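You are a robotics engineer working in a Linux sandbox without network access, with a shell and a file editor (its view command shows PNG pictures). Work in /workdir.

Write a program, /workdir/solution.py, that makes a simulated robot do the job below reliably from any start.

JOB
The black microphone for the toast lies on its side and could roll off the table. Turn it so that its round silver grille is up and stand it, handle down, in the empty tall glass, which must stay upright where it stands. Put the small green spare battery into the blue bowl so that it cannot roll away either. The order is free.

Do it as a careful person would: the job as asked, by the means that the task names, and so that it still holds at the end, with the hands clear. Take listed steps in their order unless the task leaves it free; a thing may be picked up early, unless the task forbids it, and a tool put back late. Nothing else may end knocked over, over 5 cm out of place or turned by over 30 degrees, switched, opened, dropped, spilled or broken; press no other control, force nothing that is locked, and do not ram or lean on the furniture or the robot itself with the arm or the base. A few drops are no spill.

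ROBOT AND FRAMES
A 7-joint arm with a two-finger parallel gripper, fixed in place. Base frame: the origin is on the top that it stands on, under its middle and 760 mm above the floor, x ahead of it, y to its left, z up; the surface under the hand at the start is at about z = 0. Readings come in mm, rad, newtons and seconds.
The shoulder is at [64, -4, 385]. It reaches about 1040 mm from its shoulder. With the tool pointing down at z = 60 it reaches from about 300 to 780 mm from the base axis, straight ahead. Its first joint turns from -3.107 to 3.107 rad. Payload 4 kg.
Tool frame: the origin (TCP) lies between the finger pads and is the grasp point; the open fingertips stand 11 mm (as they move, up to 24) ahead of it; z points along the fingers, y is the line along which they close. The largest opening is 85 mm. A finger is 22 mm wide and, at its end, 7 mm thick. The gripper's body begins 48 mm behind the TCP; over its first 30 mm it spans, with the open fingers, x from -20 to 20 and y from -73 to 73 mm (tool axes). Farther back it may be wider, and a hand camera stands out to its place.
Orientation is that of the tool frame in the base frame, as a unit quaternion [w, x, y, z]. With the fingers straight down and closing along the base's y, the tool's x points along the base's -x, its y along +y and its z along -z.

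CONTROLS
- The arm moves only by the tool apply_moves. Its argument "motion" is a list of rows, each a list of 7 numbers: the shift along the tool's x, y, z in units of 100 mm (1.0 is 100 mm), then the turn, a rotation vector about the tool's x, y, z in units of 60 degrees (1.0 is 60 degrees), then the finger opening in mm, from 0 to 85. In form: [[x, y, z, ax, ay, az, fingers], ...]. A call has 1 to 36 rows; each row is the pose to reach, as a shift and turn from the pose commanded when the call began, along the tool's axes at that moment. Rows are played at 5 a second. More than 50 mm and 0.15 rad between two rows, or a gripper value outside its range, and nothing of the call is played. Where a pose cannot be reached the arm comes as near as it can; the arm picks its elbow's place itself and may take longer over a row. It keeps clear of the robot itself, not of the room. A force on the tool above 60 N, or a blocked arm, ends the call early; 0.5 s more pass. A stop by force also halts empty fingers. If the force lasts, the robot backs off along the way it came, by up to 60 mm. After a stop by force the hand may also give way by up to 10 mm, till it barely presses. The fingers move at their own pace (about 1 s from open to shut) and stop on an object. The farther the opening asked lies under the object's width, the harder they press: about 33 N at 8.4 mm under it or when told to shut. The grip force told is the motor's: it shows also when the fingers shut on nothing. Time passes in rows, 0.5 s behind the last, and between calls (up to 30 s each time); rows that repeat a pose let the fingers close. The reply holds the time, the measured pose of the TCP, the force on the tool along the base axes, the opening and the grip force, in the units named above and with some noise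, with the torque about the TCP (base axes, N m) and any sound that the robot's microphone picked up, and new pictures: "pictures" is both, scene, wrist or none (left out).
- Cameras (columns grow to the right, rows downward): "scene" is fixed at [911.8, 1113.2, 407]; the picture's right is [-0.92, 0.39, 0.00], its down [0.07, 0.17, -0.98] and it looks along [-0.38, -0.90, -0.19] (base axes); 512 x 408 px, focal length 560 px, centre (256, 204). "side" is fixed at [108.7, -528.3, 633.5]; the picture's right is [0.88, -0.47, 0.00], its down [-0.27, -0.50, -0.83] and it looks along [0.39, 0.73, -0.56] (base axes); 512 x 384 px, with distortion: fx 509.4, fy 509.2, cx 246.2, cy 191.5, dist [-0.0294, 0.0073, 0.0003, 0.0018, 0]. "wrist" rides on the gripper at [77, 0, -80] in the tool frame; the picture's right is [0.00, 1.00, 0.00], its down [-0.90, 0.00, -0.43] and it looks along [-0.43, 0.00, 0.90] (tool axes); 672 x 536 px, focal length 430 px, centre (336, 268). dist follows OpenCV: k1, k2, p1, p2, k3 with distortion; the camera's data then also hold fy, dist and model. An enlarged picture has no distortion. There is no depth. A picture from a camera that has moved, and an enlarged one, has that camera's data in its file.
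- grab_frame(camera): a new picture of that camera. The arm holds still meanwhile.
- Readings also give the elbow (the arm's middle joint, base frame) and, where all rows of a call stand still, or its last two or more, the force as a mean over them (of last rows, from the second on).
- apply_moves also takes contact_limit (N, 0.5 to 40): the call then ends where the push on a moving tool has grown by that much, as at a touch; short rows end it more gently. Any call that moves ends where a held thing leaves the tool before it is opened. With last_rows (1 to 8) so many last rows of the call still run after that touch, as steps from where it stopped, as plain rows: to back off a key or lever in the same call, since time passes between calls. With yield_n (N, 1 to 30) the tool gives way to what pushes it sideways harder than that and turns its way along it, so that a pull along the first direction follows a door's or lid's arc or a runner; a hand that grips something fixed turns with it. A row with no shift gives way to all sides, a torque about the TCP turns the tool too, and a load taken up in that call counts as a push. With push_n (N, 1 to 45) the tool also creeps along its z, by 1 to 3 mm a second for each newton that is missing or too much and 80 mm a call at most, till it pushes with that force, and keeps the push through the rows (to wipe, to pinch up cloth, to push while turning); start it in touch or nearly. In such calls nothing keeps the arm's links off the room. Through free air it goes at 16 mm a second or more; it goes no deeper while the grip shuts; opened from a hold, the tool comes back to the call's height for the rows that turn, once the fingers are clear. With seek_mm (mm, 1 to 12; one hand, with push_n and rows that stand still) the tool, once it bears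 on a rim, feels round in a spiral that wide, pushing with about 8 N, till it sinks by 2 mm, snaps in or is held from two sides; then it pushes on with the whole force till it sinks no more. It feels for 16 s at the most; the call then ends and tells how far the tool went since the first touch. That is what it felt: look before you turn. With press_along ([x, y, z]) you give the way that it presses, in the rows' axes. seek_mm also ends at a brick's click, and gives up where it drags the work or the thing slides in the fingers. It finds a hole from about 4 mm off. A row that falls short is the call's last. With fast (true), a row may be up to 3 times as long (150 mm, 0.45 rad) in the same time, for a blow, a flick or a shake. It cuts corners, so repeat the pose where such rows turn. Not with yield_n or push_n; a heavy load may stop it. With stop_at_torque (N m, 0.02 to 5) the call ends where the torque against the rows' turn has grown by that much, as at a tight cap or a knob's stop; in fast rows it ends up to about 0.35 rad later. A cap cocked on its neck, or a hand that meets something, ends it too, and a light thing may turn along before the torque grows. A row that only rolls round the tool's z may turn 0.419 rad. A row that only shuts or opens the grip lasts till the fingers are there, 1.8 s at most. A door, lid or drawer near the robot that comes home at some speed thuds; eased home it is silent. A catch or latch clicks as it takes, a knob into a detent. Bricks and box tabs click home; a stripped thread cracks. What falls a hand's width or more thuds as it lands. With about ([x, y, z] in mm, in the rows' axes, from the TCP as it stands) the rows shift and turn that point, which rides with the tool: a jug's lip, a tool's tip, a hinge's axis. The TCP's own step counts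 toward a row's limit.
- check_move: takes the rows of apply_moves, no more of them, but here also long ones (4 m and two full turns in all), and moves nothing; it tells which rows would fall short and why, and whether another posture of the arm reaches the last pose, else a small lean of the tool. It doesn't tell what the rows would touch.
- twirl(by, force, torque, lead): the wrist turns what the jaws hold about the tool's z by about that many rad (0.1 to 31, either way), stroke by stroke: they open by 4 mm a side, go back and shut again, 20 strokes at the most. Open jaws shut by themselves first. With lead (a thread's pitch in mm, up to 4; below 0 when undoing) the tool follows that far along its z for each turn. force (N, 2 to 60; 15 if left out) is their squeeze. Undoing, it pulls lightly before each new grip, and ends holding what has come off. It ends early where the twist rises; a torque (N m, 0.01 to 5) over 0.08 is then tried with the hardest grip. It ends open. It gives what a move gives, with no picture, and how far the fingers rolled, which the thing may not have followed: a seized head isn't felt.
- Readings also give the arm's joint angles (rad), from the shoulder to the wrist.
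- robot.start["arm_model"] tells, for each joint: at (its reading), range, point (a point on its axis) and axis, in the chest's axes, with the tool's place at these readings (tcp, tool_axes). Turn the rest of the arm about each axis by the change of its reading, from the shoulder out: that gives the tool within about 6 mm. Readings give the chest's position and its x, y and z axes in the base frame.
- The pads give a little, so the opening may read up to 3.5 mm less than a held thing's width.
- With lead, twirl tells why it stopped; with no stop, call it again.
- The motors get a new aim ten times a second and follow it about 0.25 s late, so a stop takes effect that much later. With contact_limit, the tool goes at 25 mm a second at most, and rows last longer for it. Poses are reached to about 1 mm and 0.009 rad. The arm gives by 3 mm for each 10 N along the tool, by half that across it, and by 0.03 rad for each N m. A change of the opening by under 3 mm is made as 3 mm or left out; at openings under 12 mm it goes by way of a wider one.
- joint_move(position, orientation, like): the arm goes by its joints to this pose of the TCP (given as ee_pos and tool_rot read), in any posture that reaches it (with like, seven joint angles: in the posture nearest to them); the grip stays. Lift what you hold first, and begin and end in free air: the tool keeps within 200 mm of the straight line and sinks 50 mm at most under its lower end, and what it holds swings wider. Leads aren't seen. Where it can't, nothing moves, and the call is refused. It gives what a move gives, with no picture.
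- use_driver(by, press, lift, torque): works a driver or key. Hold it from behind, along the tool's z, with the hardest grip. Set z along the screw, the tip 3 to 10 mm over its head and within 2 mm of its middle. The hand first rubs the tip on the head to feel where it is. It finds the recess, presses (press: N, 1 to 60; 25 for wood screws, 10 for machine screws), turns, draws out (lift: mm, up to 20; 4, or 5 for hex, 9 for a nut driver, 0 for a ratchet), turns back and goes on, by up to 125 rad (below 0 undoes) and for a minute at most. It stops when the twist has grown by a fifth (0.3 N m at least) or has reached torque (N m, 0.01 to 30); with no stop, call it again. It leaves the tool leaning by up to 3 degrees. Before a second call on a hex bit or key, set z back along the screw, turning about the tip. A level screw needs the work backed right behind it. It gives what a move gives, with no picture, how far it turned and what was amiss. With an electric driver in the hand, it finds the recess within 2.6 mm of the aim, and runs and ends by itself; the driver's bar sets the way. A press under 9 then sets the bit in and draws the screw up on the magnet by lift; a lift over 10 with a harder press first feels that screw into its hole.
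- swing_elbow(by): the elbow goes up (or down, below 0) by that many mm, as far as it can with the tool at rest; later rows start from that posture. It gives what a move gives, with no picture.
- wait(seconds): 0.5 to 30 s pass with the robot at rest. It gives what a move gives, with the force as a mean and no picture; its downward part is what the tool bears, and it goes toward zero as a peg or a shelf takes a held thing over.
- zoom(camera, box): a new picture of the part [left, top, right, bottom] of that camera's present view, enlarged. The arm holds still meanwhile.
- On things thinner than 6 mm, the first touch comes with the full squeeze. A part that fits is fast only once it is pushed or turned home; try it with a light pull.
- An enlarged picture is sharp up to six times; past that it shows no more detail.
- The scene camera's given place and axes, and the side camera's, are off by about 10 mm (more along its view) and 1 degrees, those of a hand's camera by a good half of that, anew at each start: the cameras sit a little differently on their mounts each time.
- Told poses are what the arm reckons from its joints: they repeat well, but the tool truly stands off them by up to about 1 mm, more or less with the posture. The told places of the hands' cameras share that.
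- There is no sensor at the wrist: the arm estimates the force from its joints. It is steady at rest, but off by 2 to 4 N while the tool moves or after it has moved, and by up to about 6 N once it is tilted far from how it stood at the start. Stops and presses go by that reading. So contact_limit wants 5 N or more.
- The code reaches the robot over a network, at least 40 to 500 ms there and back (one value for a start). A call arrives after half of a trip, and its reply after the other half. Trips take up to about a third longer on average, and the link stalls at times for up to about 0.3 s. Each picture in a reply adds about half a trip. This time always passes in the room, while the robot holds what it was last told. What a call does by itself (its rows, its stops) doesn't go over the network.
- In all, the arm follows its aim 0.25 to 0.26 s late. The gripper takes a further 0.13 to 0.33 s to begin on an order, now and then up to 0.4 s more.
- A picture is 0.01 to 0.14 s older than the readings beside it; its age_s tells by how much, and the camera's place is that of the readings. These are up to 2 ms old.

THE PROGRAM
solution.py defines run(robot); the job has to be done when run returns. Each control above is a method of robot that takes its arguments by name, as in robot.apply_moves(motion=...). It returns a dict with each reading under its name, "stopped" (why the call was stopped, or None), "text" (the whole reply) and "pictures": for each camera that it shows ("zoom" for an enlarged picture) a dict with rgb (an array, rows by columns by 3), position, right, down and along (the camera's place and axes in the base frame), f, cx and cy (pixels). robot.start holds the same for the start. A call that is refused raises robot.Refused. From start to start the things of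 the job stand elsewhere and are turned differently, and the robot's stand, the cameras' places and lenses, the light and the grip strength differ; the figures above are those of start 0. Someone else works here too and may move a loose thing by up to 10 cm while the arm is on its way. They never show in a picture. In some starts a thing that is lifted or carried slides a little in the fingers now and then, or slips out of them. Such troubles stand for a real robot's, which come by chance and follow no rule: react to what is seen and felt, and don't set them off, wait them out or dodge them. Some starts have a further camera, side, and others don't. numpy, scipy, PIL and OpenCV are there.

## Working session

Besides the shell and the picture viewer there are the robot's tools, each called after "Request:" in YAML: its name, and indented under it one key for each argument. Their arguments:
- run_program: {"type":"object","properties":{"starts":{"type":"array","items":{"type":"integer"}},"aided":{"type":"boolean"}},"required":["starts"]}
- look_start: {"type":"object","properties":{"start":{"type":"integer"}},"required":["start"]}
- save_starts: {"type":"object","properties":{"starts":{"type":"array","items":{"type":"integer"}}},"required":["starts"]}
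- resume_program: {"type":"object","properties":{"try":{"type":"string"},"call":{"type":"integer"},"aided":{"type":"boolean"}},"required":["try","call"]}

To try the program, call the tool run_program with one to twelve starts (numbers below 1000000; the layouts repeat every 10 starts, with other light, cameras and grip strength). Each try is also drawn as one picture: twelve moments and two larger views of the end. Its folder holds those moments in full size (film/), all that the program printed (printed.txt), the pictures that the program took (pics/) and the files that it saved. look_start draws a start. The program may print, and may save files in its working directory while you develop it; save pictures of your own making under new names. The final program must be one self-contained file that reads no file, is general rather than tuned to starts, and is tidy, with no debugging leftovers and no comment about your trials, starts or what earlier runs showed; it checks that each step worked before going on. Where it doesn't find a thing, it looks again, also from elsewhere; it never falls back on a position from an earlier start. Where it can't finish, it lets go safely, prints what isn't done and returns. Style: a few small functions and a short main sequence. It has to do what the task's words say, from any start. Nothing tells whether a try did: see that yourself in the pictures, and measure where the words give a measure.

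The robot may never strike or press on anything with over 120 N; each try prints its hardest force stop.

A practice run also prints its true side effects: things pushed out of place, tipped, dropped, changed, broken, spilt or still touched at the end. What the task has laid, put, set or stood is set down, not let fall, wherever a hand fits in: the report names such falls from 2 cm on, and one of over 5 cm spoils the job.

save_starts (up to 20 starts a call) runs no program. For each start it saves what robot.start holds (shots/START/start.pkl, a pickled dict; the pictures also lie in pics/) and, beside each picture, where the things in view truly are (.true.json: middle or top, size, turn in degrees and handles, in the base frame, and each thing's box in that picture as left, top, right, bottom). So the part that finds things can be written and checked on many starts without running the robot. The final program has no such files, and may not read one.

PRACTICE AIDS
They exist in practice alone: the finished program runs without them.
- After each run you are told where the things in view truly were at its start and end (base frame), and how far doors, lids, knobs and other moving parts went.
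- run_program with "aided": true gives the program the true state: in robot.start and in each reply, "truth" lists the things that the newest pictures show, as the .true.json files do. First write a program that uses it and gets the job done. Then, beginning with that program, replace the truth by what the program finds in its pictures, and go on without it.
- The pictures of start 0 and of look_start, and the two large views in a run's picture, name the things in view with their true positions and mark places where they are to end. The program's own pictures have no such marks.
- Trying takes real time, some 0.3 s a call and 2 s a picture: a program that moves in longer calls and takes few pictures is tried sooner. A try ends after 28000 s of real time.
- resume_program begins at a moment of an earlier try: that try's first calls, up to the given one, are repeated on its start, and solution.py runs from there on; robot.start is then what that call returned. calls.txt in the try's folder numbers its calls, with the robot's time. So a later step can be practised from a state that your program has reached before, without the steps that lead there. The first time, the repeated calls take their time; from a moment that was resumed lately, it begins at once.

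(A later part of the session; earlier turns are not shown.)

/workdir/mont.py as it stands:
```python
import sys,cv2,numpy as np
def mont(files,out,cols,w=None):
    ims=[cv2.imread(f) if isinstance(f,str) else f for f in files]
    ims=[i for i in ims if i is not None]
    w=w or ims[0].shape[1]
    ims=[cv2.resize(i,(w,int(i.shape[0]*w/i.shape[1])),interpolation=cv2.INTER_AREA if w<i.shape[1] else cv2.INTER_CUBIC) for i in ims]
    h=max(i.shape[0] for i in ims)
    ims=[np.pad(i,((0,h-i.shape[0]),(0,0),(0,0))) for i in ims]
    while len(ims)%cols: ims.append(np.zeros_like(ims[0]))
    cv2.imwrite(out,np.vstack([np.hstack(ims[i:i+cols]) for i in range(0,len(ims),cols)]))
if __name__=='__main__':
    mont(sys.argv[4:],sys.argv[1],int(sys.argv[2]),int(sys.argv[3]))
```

View /workdir/v/a.png

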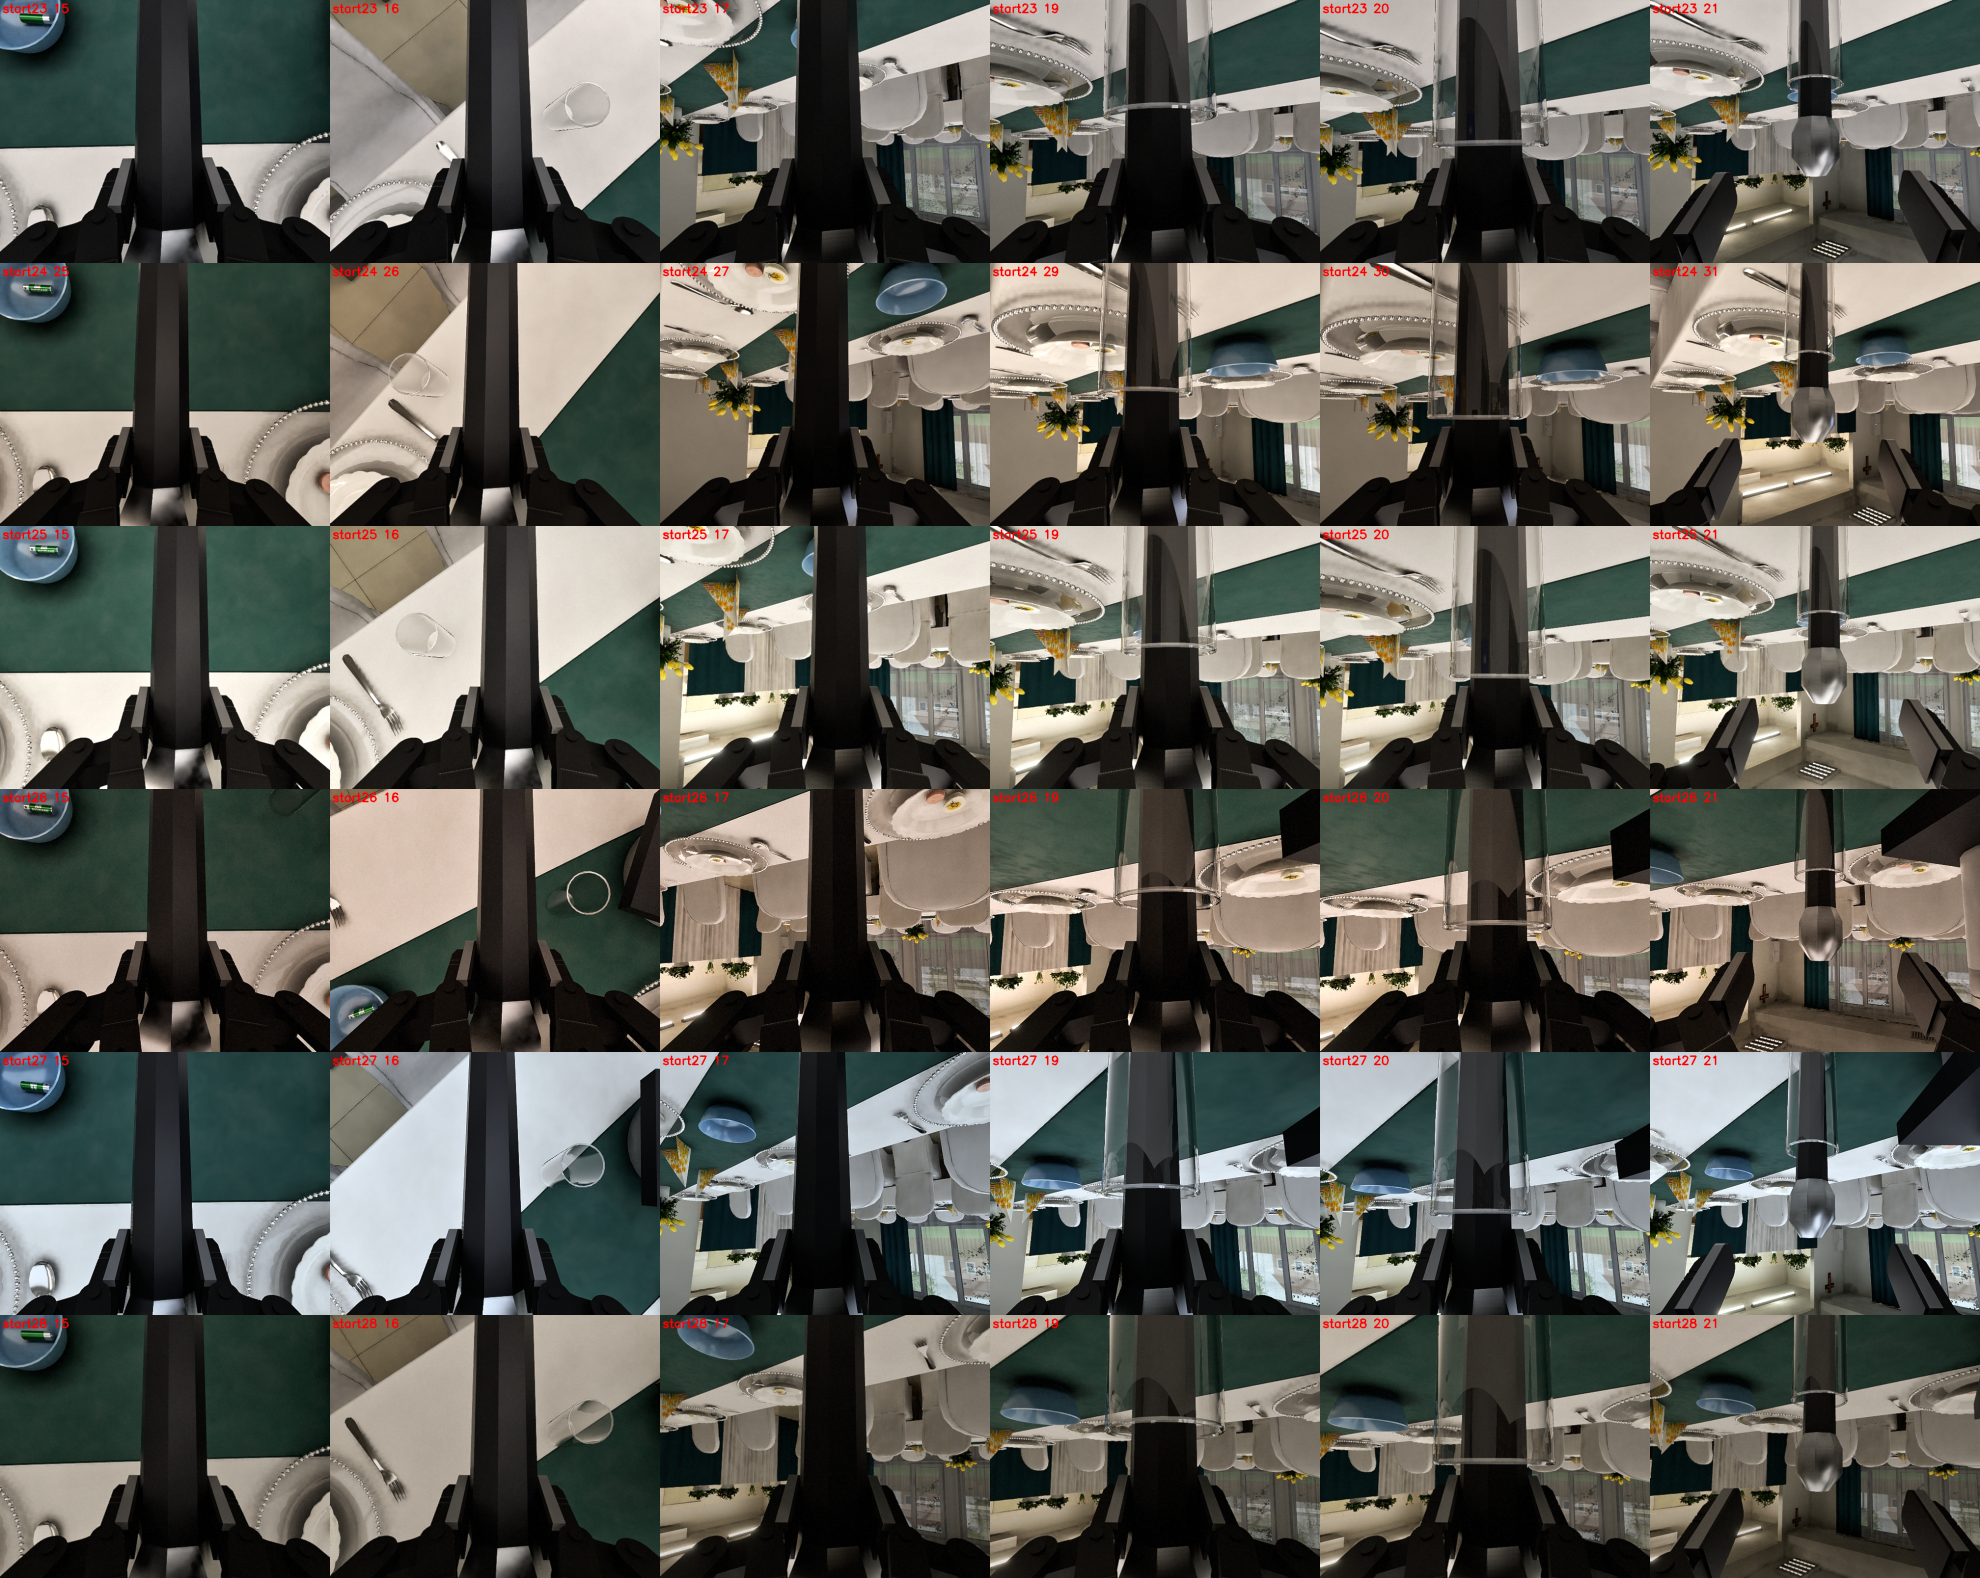

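```bash
cd /workdir && sed -n 1,360p dev/main.py
```

```text
"""Put the spare battery into the blue bowl and stand the microphone in the tall glass.

Everything is found with the wrist camera. Lengths are in mm and angles in rad,
in the base frame unless said otherwise.
"""
from collections import namedtuple
from contextlib import suppress

import cv2
import numpy as np
from scipy.optimize import least_squares
from scipy.spatial.transform import Rotation

UP = np.array([0, 0, 1.0])

# The robot.
SHOULDER = np.array([60, 0, 385.0])
UPPER_ARM, FOREARM, HAND = 421.0, 314.5, 309.5
JOINT_LIMITS = np.array([3.05, 2.2, 3.05, 2.53, 3.05, 2.04, 3.05])
CAMERA = np.array([77.3, 0, -79])  # in the tool frame
CAMERA_DOWN = 0.445  # tool pitch at which the camera looks straight down
STAND = [(x, y, 100, 25) for x in np.linspace(-70, 102, 6) for y in np.linspace(-110, 197, 10)]
TRAVEL_Z = 260

# The things.
RIM_RADIUS, RIM_Z, GLASS_FLOOR = 29.4, 134.5, 11
HANDLE_LENGTH = 161
GRIP_AT = 146  # from the handle's end: the fingers stay just above the rim
GRIP_RADIUS, HANDLE_TAPER = 17.1, 0.013
GRIP_DEPTH = 8  # from the TCP to the handle's axis
GRIP_PITCH = 0.49  # a slanted grip keeps the wrist above the glass when the microphone is upright

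# Rings of overview pictures: camera radius, camera height, azimuths in degrees.
SURVEYS = ((440, 560, (76, 38, 0, -38, -76)),
           (600, 470, (-90, -60, -30, 0, 30, 60)),
           (320, 520, (57, 19, -19, -57, -95)))
ATTEMPTS = 4


class Setback(Exception):
    """A step did not work."""


class Slip(Setback):
    """The held thing has left the fingers."""


# Geometry

class Pose(namedtuple("Pose", "position rotation")):
    def carry(self, points):
        """Tool frame to base frame."""
        return self.position + points @ self.rotation.T

    def shifted(self, shift):
        return Pose(self.position + shift, self.rotation)

    def at_height(self, z):
        return Pose(at_height(self.position, z), self.rotation)


def unit(vector):
    return np.asarray(vector) / np.linalg.norm(vector)


def heading(yaw):
    return np.array([np.cos(yaw), np.sin(yaw), 0])


def azimuth(point):
    return np.arctan2(point[1], point[0] - SHOULDER[0])


def at_height(point, z):
    return np.append(point[:2], z)


def apart(a, b):
    return np.linalg.norm((a - b)[..., :2], axis=-1)


def grid(centre, half, step):
    ticks = step * np.arange(-(half // step), half // step + 1)
    x, y = np.meshgrid(ticks, ticks)
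    return np.dstack([x, y, 0 * x]) + centre


def block(*spans):
    return np.stack(np.meshgrid(*(np.linspace(*span, 7) for span in spans)), -1).reshape(-1, 3)


def tool_pose(yaw, pitch, local, place):
    """The pose that brings the tool point `local` to `place`.

    The camera's side faces `yaw`; `pitch` swings the fingers from straight down toward that side.
    """
    rotation = Rotation.from_euler("ZYZ", [yaw, np.pi - pitch, np.pi]).as_matrix()
    return Pose(place - rotation @ local, rotation)


def posture(pose):
    """(room to the nearest joint limit, joint angles) of the best elbow-up posture for a pose."""
    wrist = pose.position - HAND * pose.rotation[:, 2] - SHOULDER
    reach = np.linalg.norm(wrist)
    if not UPPER_ARM - FOREARM < reach < UPPER_ARM + FOREARM:
        return -1, None
    q4 = np.arccos((reach ** 2 - UPPER_ARM ** 2 - FOREARM ** 2) / (2 * UPPER_ARM * FOREARM))
    lean = np.arccos(wrist[2] / reach) - np.arctan2(FOREARM * np.sin(q4), UPPER_ARM + FOREARM * np.cos(q4))
    flange = Rotation.from_matrix(pose.rotation) * Rotation.from_euler("z", np.pi)
    options = []
    for swivel in (0, -0.25, 0.25, -0.5, 0.5):
        upper = Rotation.from_rotvec(unit(wrist) * swivel) * Rotation.from_euler(
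            "ZY", [np.arctan2(wrist[1], wrist[0]), lean])
        q1, q2, q3 = upper.as_euler("ZYZ")
        if abs(q3) > np.pi / 2:
            q1, q2, q3 = q1 - np.sign(q1) * np.pi, -q2, q3 - np.sign(q3) * np.pi
        q5, q6, q7 = ((upper * Rotation.from_euler("y", q4)).inv() * flange).as_euler("ZYZ")
        joints = np.array([q1, q2, -q3, q4, -q5, q6, -q7])
        options.append((min(*(JOINT_LIMITS - abs(joints)), q6, 0.5) - 0.3 * abs(swivel), joints))
    return max(options, key=lambda option: option[0])


def fingers(opening):
    """Points of the two fingers with their links, in the tool frame."""
    inner, tip = opening / 2 - 1, 24 - 13 * (opening / 85) ** 3
    finger = np.vstack([block((-12, 12), (inner, inner + 10), (-30, tip)),
                        block((-20, 20), (inner, opening / 4 + 52), (-48, -40))])
    return finger, finger * [1, -1, 1]


def ease(pose, opening, obstacles):
    """How well the hand can come down to a pose: 1 with room to spare, below 0 not at all.

    Obstacles are upright cylinders (x, y, top, radius).
    """
    body = [block((-20, 20), (-73, 73), (-80, -48)), block((-42, 42), (-42, 42), (-200, -80)),
            block((55, 95), (-30, 30), (-100, -62))]
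    hand = pose.carry(np.vstack([*fingers(opening), *body]))[:, None]
    things = np.array(STAND + obstacles)
    gap = np.maximum(apart(hand, things[:, :3]) - things[:, 3], hand[..., 2] - things[:, 2]).min()
    room = min(posture(pose)[0], posture(pose.shifted(UP * 170))[0])
    return min(1, gap / 20, room / 0.3)


def easiest(options, rate):
    """The best rated option; of nearly equal ones the first."""
    ratings = [rate(option) - 0.005 * rank for rank, option in enumerate(options)]
    if max(ratings) < 0:
        raise Setback("there is no room for the hand")
    return options[np.argmax(ratings)]


# Seeing

def ramp(value, zero, one):
    return np.clip((value - zero) / (one - zero), 0, 1)


def green(r, g, b):
    return ramp((g - np.maximum(r, b)) / (g + 15), 0.18, 0.28)


def blue(r, g, b):
    return ramp((b - r) / (b + 15), 0.10, 0.18) * ramp((b - g) / (b + 15), 0.02, 0.08)


def black(r, g, b):
    return ramp(g, 95, 70) * ramp(abs(g - r) / (g + 15), 0.22, 0.12)


# A coloured patch as seen from above, and the least score that counts as a find.
Shape = namedtuple("Shape", "name colour z length width corner least")
BATTERY = Shape("battery", green, 9, 40, 14, 2, 0.35)
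BOWL = Shape("bowl", blue, 60, 136, 136, 68, 0.55)
HANDLE = Shape("microphone", black, 27, HANDLE_LENGTH, 35, 3, 0.63)

Sighting = namedtuple("Sighting", "score place yaw")


class Camera:
    """What all wrist pictures share: the mount's error (mm, degrees) and the colour balance."""

    def __init__(self):
        self.mount = np.zeros(6)
        self.gain = np.ones(3)


class View:
    """A wrist picture, with the tool's pose and opening at that time."""

    def __init__(self, picture, camera, tool, opening):
        self.picture, self.camera, self.tool, self.opening = picture, camera, tool, opening
        self.centre = np.array([picture["cx"], picture["cy"]]) - 0.5

    @property
    def rgb(self):
        return (self.picture["rgb"] * self.camera.gain).astype(np.float32)

    @property
    def eye(self):
        told = np.column_stack([self.picture[key] for key in ("right", "down", "along")])
        shift, turn = np.split(self.camera.mount, 2)
        return Pose(self.picture["position"] + told @ shift,
                    told @ Rotation.from_rotvec(turn, degrees=True).as_matrix())

    def project(self, points):
        local = (points - self.eye.position) @ self.eye.rotation
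        return self.centre + self.picture["f"] * local[..., :2] / np.maximum(local[..., 2:], 1)

    def ray(self, pixel):
        return self.eye.rotation @ np.append((pixel - self.centre) / self.picture["f"], 1)

    def on_plane(self, pixel, z):
        start, ray = self.eye.position, self.ray(pixel)
        return start + ray * (z - start[2]) / ray[2]

    def colours(self, points):
        return np.moveaxis(sample(self.rgb, self.project(points)), -1, 0)

    def shows(self, points):
        """Which points are in the picture and not behind a finger."""
        free = np.pad(np.ones(np.array(self.picture["rgb"].shape[:2]) - 2, np.uint8), 1)
        for finger in fingers(self.opening):
            outline = cv2.convexHull(self.project(self.tool.carry(finger)).astype(np.int32))
            cv2.fillConvexPoly(free, outline, 0)
        return sample(free, self.project(points)) > 0


def sample(image, pixels):
    return cv2.remap(image, pixels.astype(np.float32), None, cv2.INTER_LINEAR, borderMode=cv2.BORDER_REPLICATE)


def best(sightings):
    return max(sightings, key=lambda sighting: sighting.score)


def summit(scores, points, yaw=0):
    return Sighting(scores.max(), points.reshape(-1, 3)[scores.argmax()], yaw)


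def stencil(shape, yaw, step):
    """A filter that gives the mean inside the shape less the mean around it."""
    points = grid(0, shape.length / 2 + 14, step)
    along = abs(points @ heading(yaw)) - shape.length / 2 + shape.corner
    across = abs(points @ heading(yaw + np.pi / 2)) - shape.width / 2 + shape.corner
    outside = np.hypot(np.maximum(along, 0), np.maximum(across, 0)) - shape.corner
    body = ramp(outside, step / 2, -step / 2)
    border = (outside < 10) * (1 - body)
    return body / body.sum() - border / border.sum()


def match(view, shape, centre, reach, step, yaws):
    points = grid(at_height(centre, shape.z), reach + shape.length / 2 + 14, step)
    colour = np.where(view.shows(points), shape.colour(*view.colours(points)), 0.25).astype(np.float32)
    near = apart(points, centre) < reach
    return best(summit(near * cv2.filter2D(colour, -1, stencil(shape, yaw, step)), points, yaw)
                for yaw in (yaws if shape.length > shape.width else [0]))


def locate(view, shape, centre, reach):
    """The best match within reach of a point. The microphone's yaw points away from its grille."""
    rough = match(view, shape, centre, reach, 2.0, np.arange(0, np.pi, 0.09))
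    seen = match(view, shape, rough.place, 8, 0.7, rough.yaw + np.linspace(-0.1, 0.1, 15))
    if shape is not HANDLE:
        return seen

    def grille_behind(yaw):
        middle = seen.place - heading(yaw) * (HANDLE_LENGTH / 2 + 28)
        points = grid(middle, 45, 1.0)
        return ring_scores(view, points, 25, 2.5)[apart(points, middle) < 8].max()

    return seen._replace(yaw=max(seen.yaw, seen.yaw + np.pi, key=grille_behind))


def ring_scores(view, points, radius=RIM_RADIUS, width=1.3):
    """How well the edges, faint or strong, follow a level circle round each point of a grid."""
    step = points[0, 1, 0] - points[0, 0, 0]
    grey = cv2.GaussianBlur(view.colours(points).mean(0), (0, 0), 0.7)
    gx, gy = cv2.Sobel(grey, -1, 1, 0), cv2.Sobel(grey, -1, 0, 1)
    grain = np.median(cv2.Sobel(cv2.GaussianBlur(view.rgb.mean(2), (0, 0), 0.7), -1, 1, 0) ** 2)
    power = gx * gx + gy * gy + 12 * grain + 0.1
    x, y, _ = np.moveaxis(grid(0, radius + 3 * width + step, step), 2, 0)
    ring = np.exp(-0.5 * ((np.hypot(x, y) - radius) / width) ** 2)
    ring, twice = ring / ring.sum(), 2 * np.arctan2(y, x)
    return (cv2.filter2D((gx * gx - gy * gy) / power, -1, ring * np.cos(twice))
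            + cv2.filter2D(2 * gx * gy / power, -1, ring * np.sin(twice)))


def locate_rim(view, centre, reach):
    points = grid(centre, reach + 36, 0.5)
    scores = ring_scores(view, points) * (apart(points, centre) < reach)
    top = summit(scores, points)
    weights = (apart(points, top.place) < 3) * np.maximum(scores - 0.8 * top.score, 1e-9)
    return top._replace(place=np.average(points, (0, 1), weights)) if top.score > 0 else top


def likely_rims(views, count=4):
    """The places at the rim's height where the views agree most on a ring."""
    points = grid(at_height(SHOULDER, RIM_Z), 800, 1.25)
    slack = cv2.getStructuringElement(cv2.MORPH_ELLIPSE, (11, 11))
    votes = 0
    for view in views:
        off_bowl = 1 - cv2.blur(blue(*view.colours(points)), (48, 48))
        votes += view.shows(points) * (off_bowl * cv2.dilate(ring_scores(view, points), slack) - 0.15)
    for _ in range(count):
        place = summit(votes, points).place
        votes *= apart(points, place) > 50
        yield place


def calibrate(camera, close, distant, rim):
    """Fit the camera's mount so that all views agree on the rim. Gives the rim, or None if they do not."""
    before = camera.mount
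    for reach in (22, 5):
        sightings = [(view, locate_rim(view, rim, reach)) for view in close + distant]
        marks = [(view, view.project(seen.place)) for view, seen in sightings if seen.score > 0.3]

        def errors(guess):
            camera.mount = guess[:6]
            misses = [(view.on_plane(pixel, RIM_Z)[:2] - guess[6:]) * 500 / np.linalg.norm(view.eye.position - rim)
                      for view, pixel in marks]
            return np.concatenate([*misses, guess[:3] / 5, guess[3:6] / 0.6])

        fit = least_squares(errors, np.append(camera.mount, rim[:2]), loss="soft_l1", f_scale=1.5)
        camera.mount, rim = fit.x[:6], at_height(fit.x[6:], RIM_Z)
    if all(seen.score > 0.35 for _, seen in sightings[:len(close)]) and abs(fit.fun[:2 * len(close)]).max() < 3:
        return rim
    camera.mount = before
    return None


def handle_edge(view, side):
    """Two pixels on the left (-1) or right (1) outline of the held handle."""
    rgb = cv2.GaussianBlur(view.rgb, (0, 0), 1)
    rise = np.maximum(side * cv2.Sobel(rgb @ np.float32([-1, 2, 0]), -1, 1, 0) / 8, 0)
    inside = np.roll(black(*np.moveaxis(rgb, -1, 0)), 7 * side, 1)
    edges = inside * rise / (cv2.dilate(rise, np.ones((1, 13))) + 3)
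    rows = np.arange(5, 290, 3.0)
    offset, slope = (part.reshape(-1, 1) for part in np.mgrid[40:95:0.25, -0.03:0.16:0.002])
    columns = view.project(view.tool.position)[0] + side * (offset + slope * (rows - rows[-1]))
    lines = np.stack(np.broadcast_arrays(columns, rows), -1)
    scores = sample(edges, lines).mean(1)
    if scores.max() < 0.35:
        raise Setback("the handle is not seen in the fingers")
    return lines[scores.argmax(), [0, -1]]


def measure_hold(view):
    """How the microphone sits in the fingers: its slant from the tool's x, and its end in the tool frame.

    Each outline spans a plane with the camera, and the tapered handle touches both planes.
    """
    rotation = view.tool.rotation
    eye = (view.eye.position - view.tool.position) @ rotation
    normals = [unit(np.cross(*map(view.ray, handle_edge(view, side)))) @ rotation for side in (-1, 1)]
    normals = [normal * np.sign(-normal @ eye) for normal in normals]
    along = unit(np.cross(*normals))
    axis = unit(np.linalg.solve([*normals, along * np.sign(along[0])], [-HANDLE_TAPER, -HANDLE_TAPER, 1]))
    gripped = eye + np.linalg.solve([*normals, axis], [GRIP_RADIUS, GRIP_RADIUS, axis @ (UP * GRIP_DEPTH - eye)])
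    slant = np.arctan2(axis[2], axis[0])
```

```bash
cd /workdir && sed -n 360,700p dev/main.py; echo ------; cat dev/hooks.py; echo ------; cat dev/d2.py
```

```text
    slant = np.arctan2(axis[2], axis[0])
    if abs(axis[1]) > 0.08 or np.linalg.norm(gripped - UP * GRIP_DEPTH) > 25 or not 0.15 < slant < 1.25:
        raise Setback("the microphone sits badly in the fingers")
    return slant, (gripped + axis * GRIP_AT) * [1, 0, 1]


def stands_in_glass(view, rim):
    axis = np.linspace(at_height(rim, 50), at_height(rim, 150), 50)[None]
    return (black(*view.colours(axis)) * view.shows(axis)).mean() > 0.6


# Moving

class Arm:
    def __init__(self, robot):
        self.robot, self.camera = robot, Camera()
        self.reading, self.grip = robot.start, 85
        self.taken_from = None  # where the held thing was grasped

    @property
    def pose(self):
        rotation = Rotation.from_quat(self.reading["tool_rot"], scalar_first=True).as_matrix()
        return Pose(np.array(self.reading["ee_pos"], float), rotation)

    @property
    def opening(self):
        return self.reading["opening"]

    def command(self, control, **arguments):
        """Run a control, and check that a held thing is still held."""
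        width = self.opening
        try:
            self.reading = control(**arguments)
        except self.robot.Refused as refusal:
            raise Setback(f"a move was refused: {refusal}") from None
        if self.taken_from and self.opening < 0.6 * width:
            self.taken_from = None
            raise Slip("it slipped out of the fingers")

    def check_arrival(self, goal):
        turn = Rotation.from_matrix(self.pose.rotation.T @ goal.rotation).magnitude()
        if np.linalg.norm(self.pose.position - goal.position) > 8 or turn > 0.08:
            raise Setback(f"the hand did not arrive: {self.reading['stopped'] or 'out of reach'}")

    def move(self, goal, step=30, touch=None):
        """Go in a straight line. With `touch` (N), stop at such a push and tell whether there was one."""
        shift = (goal.position - self.pose.position) @ self.pose.rotation
        turn = Rotation.from_matrix(self.pose.rotation.T @ goal.rotation).as_rotvec()
        count = int(min(36, 1 + max(np.linalg.norm(shift) / step, np.linalg.norm(turn) / 0.1)))
        whole = np.append(shift / 100, turn / np.radians(60))
        rows = [(whole * row / count).tolist() + [float(self.grip)] for row in range(1, count + 1)]
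        self.command(self.robot.apply_moves, motion=rows, **({"contact_limit": touch} if touch else {}))
        if touch and self.reading["stopped"]:
            return True
        self.check_arrival(goal)
        return False

    def rise(self, z=TRAVEL_Z):
        if self.pose.position[2] < z - 5:
            self.move(self.pose.at_height(z))

    def travel(self, goal):
        """Go through free air, changing the posture as needed."""
        room, joints = posture(goal)
        if room < 0:
            raise Setback("a place is out of reach")
        turn = Rotation.from_matrix(goal.rotation).as_quat(scalar_first=True)
        self.command(self.robot.joint_move, position=goal.position.tolist(), orientation=turn.tolist(),
                     like=joints.tolist())
        self.check_arrival(goal)

        self.grip = opening
        self.command(self.robot.apply_moves, motion=[[0, 0, 0, 0, 0, 0, float(opening)]] * 2)

    def let_go(self, wider):
        """Open the fingers by that much and draw them straight back."""
        self.taken_from = None
        self.set_grip(min(85, self.opening + wider))
        self.move(self.pose.shifted(-130 * self.pose.rotation[:, 2]), step=15)

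    def look(self):
        picture = self.robot.grab_frame(camera="wrist")["pictures"]["wrist"]
        return View(picture, self.camera, self.pose, self.opening)

    def look_from(self, poses):
        self.travel(easiest(poses, lambda pose: min(1, posture(pose)[0] / 0.35)))
        return self.look()


# Searching

class Table:
    """What is known of the table: the overview pictures, and the middle of the glass's rim."""

    def __init__(self, arm):
        self.arm, self.surveys = arm, {}
        self.arm.set_grip(85)
        self.balance_colours(self.survey(SURVEYS[0]))
        self.rim = self.find_glass()

    def survey(self, ring):
        if ring not in self.surveys:
            radius, z, azimuths = ring
            self.surveys[ring] = [
                self.arm.look_from([tool_pose(yaw, CAMERA_DOWN, CAMERA, at_height(SHOULDER, z) + heading(yaw) * radius)])
                for yaw in np.radians(azimuths)]
        return self.surveys[ring]

    def balance_colours(self, views):
        white = np.percentile([view.picture["rgb"] for view in views], 95, axis=(0, 1, 2))
        self.arm.camera.gain = 220 / white

    def look_at_rim(self, rim, side, distance):
        aim = CAMERA + distance * unit([-0.26, -0.3 * side, 0.97])
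        return self.arm.look_from([tool_pose(azimuth(rim) + side * turn, pitch, aim, rim)
                                   for pitch in (0.26, 0, 0.5, -0.18) for turn in (1.4, 1.0, 0.5)])

    def find_glass(self):
        """Check the likely places from three sides, which also calibrates the camera."""
        for views in map(self.survey, SURVEYS):
            for guess in likely_rims(views):
                with suppress(Setback):
                    above = self.look_at_rim(guess, 0, 300)
                    seen = locate_rim(above, guess, 130)
                    if seen.score > 0.4:
                        close = [above] + [self.look_at_rim(seen.place, side, 205) for side in (-1, 1)]
                        rim = calibrate(self.arm.camera, close, views, seen.place)
                        if rim is not None:
                            return rim
        raise Setback("the glass was not found")

    def find(self, shape):
        for views in map(self.survey, SURVEYS):
            seen = best(locate(view, shape, view.eye.position, 450) for view in views)
            if seen.score > shape.least:
                return seen
        raise Setback(f"the {shape.name} was not found")

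    def obstacles(self, *shapes):
        """The glass and those of the given things that the overview shows, as upright cylinders."""
        cylinders = [(*self.rim, RIM_RADIUS + 2)]
        for shape in shapes:
            seen = best(locate(view, shape, view.eye.position, 450) for view in self.survey(SURVEYS[0]))
            if seen.score > shape.least:
                cylinders += ([(*seen.place, shape.width / 2)] if shape is BOWL else
                              [(*at_height(seen.place + heading(seen.yaw) * along, 50), 25)
                               for along in range(-115, 80, 20)])
        return cylinders


def look_again(arm, shape, last):
    """Find a thing in the present view, allowing for its having been moved."""
    seen = locate(arm.look(), shape, last.place, 140)
    if seen.score < shape.least:
        raise Setback(f"the {shape.name} is no longer where it was")
    if shape is BATTERY and np.cos(seen.yaw - last.yaw) < 0:
        return seen._replace(yaw=seen.yaw + np.pi)
    return seen


def has_moved(seen, last):
    return apart(seen.place, last.place) > 15 or np.cos(seen.yaw - last.yaw) < np.cos(0.2)


# Handling

class Grasp(namedtuple("Grasp", "along z turn pitch depth opening width")):
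    """A grasp `along` a thing's axis at height z, `depth` ahead of the TCP, where it is `width` wide."""

    def pose(self, seen):
        place = at_height(seen.place + heading(seen.yaw) * self.along, self.z)
        return tool_pose(seen.yaw + self.turn, self.pitch, UP * self.depth, place)


BATTERY_GRASPS = [Grasp(0, 7 + 8 * abs(pitch), turn + flip, pitch, depth, opening, width)
                  for turn, depth, opening, width in ((0, 20, 36, 14), (np.pi / 2, 18, 74, 50))
                  for pitch in (0, 0.2, -0.2, 0.35, -0.35) for flip in (0, np.pi)]
HANDLE_GRASPS = [Grasp(HANDLE_LENGTH / 2 - GRIP_AT, 23, turn, GRIP_PITCH, GRIP_DEPTH, 70, 36)
                 for turn in (0, 0.15, -0.15, 0.3, -0.3)]


def approach(arm, shape, seen, grasps, obstacles):
    """Come down over a thing until two looks in a row show it at rest. Gives the grasp and its pose."""
    for _ in range(4):
        grasp = easiest(grasps, lambda grasp: ease(grasp.pose(seen), grasp.opening, obstacles))
        arm.travel(grasp.pose(seen).at_height(TRAVEL_Z))
        arm.set_grip(grasp.opening)
        last, seen = seen, look_again(arm, shape, seen)
        if not has_moved(seen, last):
            arm.move(grasp.pose(seen).at_height(150))
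            last, seen = seen, look_again(arm, shape, seen)
            if not has_moved(seen, last):
                return grasp, grasp.pose(seen)
            arm.rise()
    raise Setback(f"the {shape.name} does not keep still")


def pick_up(arm, shape, seen, grasps, obstacles):
    grasp, pose = approach(arm, shape, seen, grasps, obstacles)
    arm.move(pose.shifted(UP * 50))
    arm.move(pose, step=10, touch=10)
    arm.set_grip(0)
    if abs(arm.opening - grasp.width) > 4:
        raise Setback(f"the fingers missed the {shape.name}")
    arm.taken_from = arm.pose
    arm.move(arm.pose.shifted(UP * 20), step=5)
    arm.rise()


def lower_into_bowl(arm, bowl, obstacles):
    def over(bowl, turn, pitch):
        return tool_pose(azimuth(bowl.place) + turn, pitch, UP * 20, at_height(bowl.place, 0))

    for _ in range(4):
        way = easiest([(turn, pitch) for pitch in (0, 0.25, 0.5) for turn in (0, -0.8, 0.8, -1.6, 1.6)],
                      lambda way: ease(over(bowl, *way), 40, obstacles))
        arm.travel(over(bowl, *way).at_height(TRAVEL_Z))
        last, bowl = bowl, look_again(arm, BOWL, bowl)
        if not has_moved(bowl, last):
            break
    else:
        raise Setback("the bowl does not keep still")
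    bottom = over(bowl, *way)
    arm.move(bottom.shifted(UP * 85))
    if (arm.move(bottom.shifted(UP * 30), step=10, touch=6) or not arm.move(bottom, step=3, touch=6)):
        raise Setback("the battery did not meet the bowl's floor")
    return bowl


def in_bowl(battery, bowl):
    return apart(battery.place, bowl.place) < 50


def stow_battery(arm, table):
    bowl, battery = table.find(BOWL), table.find(BATTERY)
    if in_bowl(battery, bowl):
        return
    pick_up(arm, BATTERY, battery, BATTERY_GRASPS, table.obstacles(BOWL, HANDLE))
    bowl = lower_into_bowl(arm, bowl, table.obstacles())
    arm.let_go(16)
    arm.rise()
    if not in_bowl(look_again(arm, BATTERY, bowl), look_again(arm, BOWL, bowl)):
        raise Setback("the battery is not in the bowl")


def upright(hold, yaw, place):
    """The pose that holds the microphone upright with its end at a place."""
    slant, end = hold
    return tool_pose(yaw, slant - np.pi / 2, end, place)


def relocate_rim(arm, rim, yaw):
    """Look down at the glass past the held handle, from one side or else from the other."""
    poses = [tool_pose(yaw, GRIP_PITCH, CAMERA, rim + UP * 280 - heading(yaw) * 45 + heading(yaw + side) * 120)
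             for side in (np.pi / 2, -np.pi / 2)]
    for pose in sorted(poses, key=lambda pose: -posture(pose)[0]):
        view = arm.look_from([pose])
        for reach, least in ((8, 0.33), (130, 0.4)):
            seen = locate_rim(view, rim, reach)
            if seen.score > least:
                return seen.place, view
    raise Setback("the glass is no longer where it was")


def carry_to_glass(arm, table):
    """Bring the microphone next to the glass. Gives the hold and the side from which to put it in."""
    obstacles, hold = table.obstacles(BOWL)[1:], measure_hold(arm.look())
    turns = np.radians([-90, -75, -105, -60, -120, -45, -135, 90, 75, 105, 60, 120, 45, 135])
    for _ in range(4):
        floor = at_height(table.rim, GLASS_FLOOR)
        yaw = easiest(azimuth(floor) + turns, lambda yaw: ease(upright(hold, yaw, floor), 85, obstacles))
        last, (table.rim, view) = table.rim, relocate_rim(arm, table.rim, yaw)
        hold = measure_hold(view)
        if apart(table.rim, last) < 8:
            return hold, yaw
    raise Setback("the glass does not keep still")


def lower_into_glass(arm, rim, hold, yaw):
    arm.travel(upright(hold, yaw, rim + UP * 45))
    for height in (25, 12):
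        hold = measure_hold(arm.look())
        arm.move(upright(hold, yaw, rim + UP * height))
    floor = upright(hold, yaw, at_height(rim, GLASS_FLOOR))
    if arm.move(floor.shifted(UP * 15), step=15, touch=6):
        raise Setback("the handle caught on the glass")
    arm.look()
    if not arm.move(floor.shifted(-UP * 8), step=2, touch=6):
        raise Setback("the handle did not meet the glass's floor")
    arm.look()


def stand_microphone(arm, table):
    pick_up(arm, HANDLE, table.find(HANDLE), HANDLE_GRASPS, table.obstacles(BOWL))
    hold, yaw = carry_to_glass(arm, table)
    with suppress(Slip):  # it may have slid home by itself: the look below tells
        lower_into_glass(arm, table.rim, hold, yaw)
    arm.let_go(85)
    home = upright(hold, yaw, at_height(table.rim, GLASS_FLOOR))
    arm.move(home.shifted(-130 * home.rotation[:, 2]))
    if not stands_in_glass(arm.look(), table.rim):
        raise Setback("the microphone is not seen standing in the glass")
    arm.rise(330)


def back_off(arm):
    """Put a held thing down where it came from, and go up clear of everything."""
    source = arm.taken_from
    if source:
        with suppress(Setback):
            arm.rise(340)
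            arm.travel(source.at_height(340))
            arm.move(source.at_height(140))
        with suppress(Setback):
            arm.move(arm.pose.at_height(source.position[2]), step=10, touch=8)
    with suppress(Setback):
        arm.let_go(30)
    with suppress(Setback):
        arm.rise(340)


def run(robot):
    arm, table = Arm(robot), None
    for job, name in ((stow_battery, "battery into the bowl"), (stand_microphone, "microphone into the glass")):
        for _ in range(ATTEMPTS):
            try:
                table = table or Table(arm)
                job(arm, table)
                print(f"Done: {name}.")
                break
            except Setback as setback:
                print(f"Setback: {setback}.")
                back_off(arm)
                table = None
        else:
            print(f"NOT DONE: {name}.")
------


# ---- development hooks ----
import pickle as _pk, inspect as _in, time as _tm
_LOG=[]; _T={}; _F=open('dbg.txt','w'); _LAST={}
np.set_printoptions(precision=1,suppress=True,linewidth=220)
def _p(*a): print(*a,file=_F,flush=True)
def _who(): return '<'.join(f.function for f in _in.stack()[2:6] if not f.function.startswith('_') and f.function not in('run','<listcomp>','<lambda>'))
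def _note(r):
    for t in r.get('truth') or []:
        _T[t['name']]=t
        if t['name'] in('microphone','aa battery','small bowl','tall glass'):
            c=np.array(t['centre'])
            if t['name'] in _LAST and np.linalg.norm(c-_LAST[t['name']])>2: _p('   TRUE',t['name'],_LAST[t['name']],'->',c,t['yaw'],t['tilt'])
            _LAST[t['name']]=c
_cmd=Arm.command
def _command(self,control,**kw):
    try: _cmd(self,control,**kw)
    finally:
        r=self.reading; _note(r); _p(r['clock'],_who(),r['ee_pos'],'open',r['opening'],'F',r['ft_force'],'q',np.array(r['joint angles']),r['stopped'] or '')
Arm.command=_command
def _look(self):
    r=self.robot.grab_frame(camera='wrist'); _note(r)
    v=View(r['pictures']['wrist'],self.camera,self.pose,self.opening)
    _LOG.append(dict(tag=_who(),picture=v.picture,tool=tuple(v.tool),opening=v.opening,T=dict(_T),mount=self.camera.mount.copy(),gain=self.camera.gain.copy(),clock=self.reading['clock']))
    _p('   look',len(_LOG)-1,_who())
    return v
Arm.look=_look
def _wrap(name,show):
    f=globals()[name]
    def _g(*a,**k):
        r=f(*a,**k); _p('   =',name,show(a,r)); return r
    globals()[name]=_g
_s=lambda r:'%.2f %s %.1f'%(r.score,r.place,np.degrees(r.yaw))
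_wrap('locate',lambda a,r:a[1].name+' '+_s(r))
_wrap('locate_rim',lambda a,r:'%d '%a[2]+_s(r))
_wrap('calibrate',lambda a,r:'%s %s true %s'%(r,a[0].mount,_T.get('glass',{}).get('top')))
_wrap('measure_hold',lambda a,r:'%.1f %s'%(np.degrees(r[0]),r[1]))
_wrap('stands_in_glass',lambda a,r:r)
_wrap('easiest',lambda a,r:'%s rated %.2f'%([i for i,o in enumerate(a[0]) if o is r or (np.isscalar(o) and o==r)],a[1](r)))
_run=run
def run(robot):
    _note(robot.start)
    try: _run(robot)
    finally: _pk.dump(_LOG,open('log2.pkl','wb'))
------
import pickle,glob,sys,numpy as np,cv2
sys.path.insert(0,'/workdir'); sys.path.insert(0,'/workdir/dev')
from mont import mont
import main as S
np.set_printoptions(precision=2,suppress=True,linewidth=220)
def logs(pat):
    for d in sorted(glob.glob('/workdir/runs/'+pat)):
        try: L=pickle.load(open(d+'/log2.pkl','rb'))
        except FileNotFoundError: continue
        for e in L:
            c=S.Camera(); c.mount=e['mount']; c.gain=e['gain']
            e['view']=S.View(e['picture'],c,S.Pose(*e['tool']),e['opening'])
        yield d.split('/')[-1],L
if __name__=='__main__':
    out=[]
    for pat in sys.argv[3].split(','):
      for n,L in logs(pat):
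        for k in sys.argv[4:]:
            try: idx=[int(k)%len(L)]
            except ValueError: idx=[i for i,e in enumerate(L) if k in e['tag']]
            for i in idx:
                im=L[i]['picture']['rgb'][...,::-1].copy(); cv2.putText(im,n[4:]+' %d'%i,(5,25),0,.8,(0,0,255),2); out.append(im)
    mont(out,'/workdir/v/a.png',int(sys.argv[1]),int(sys.argv[2]))
```

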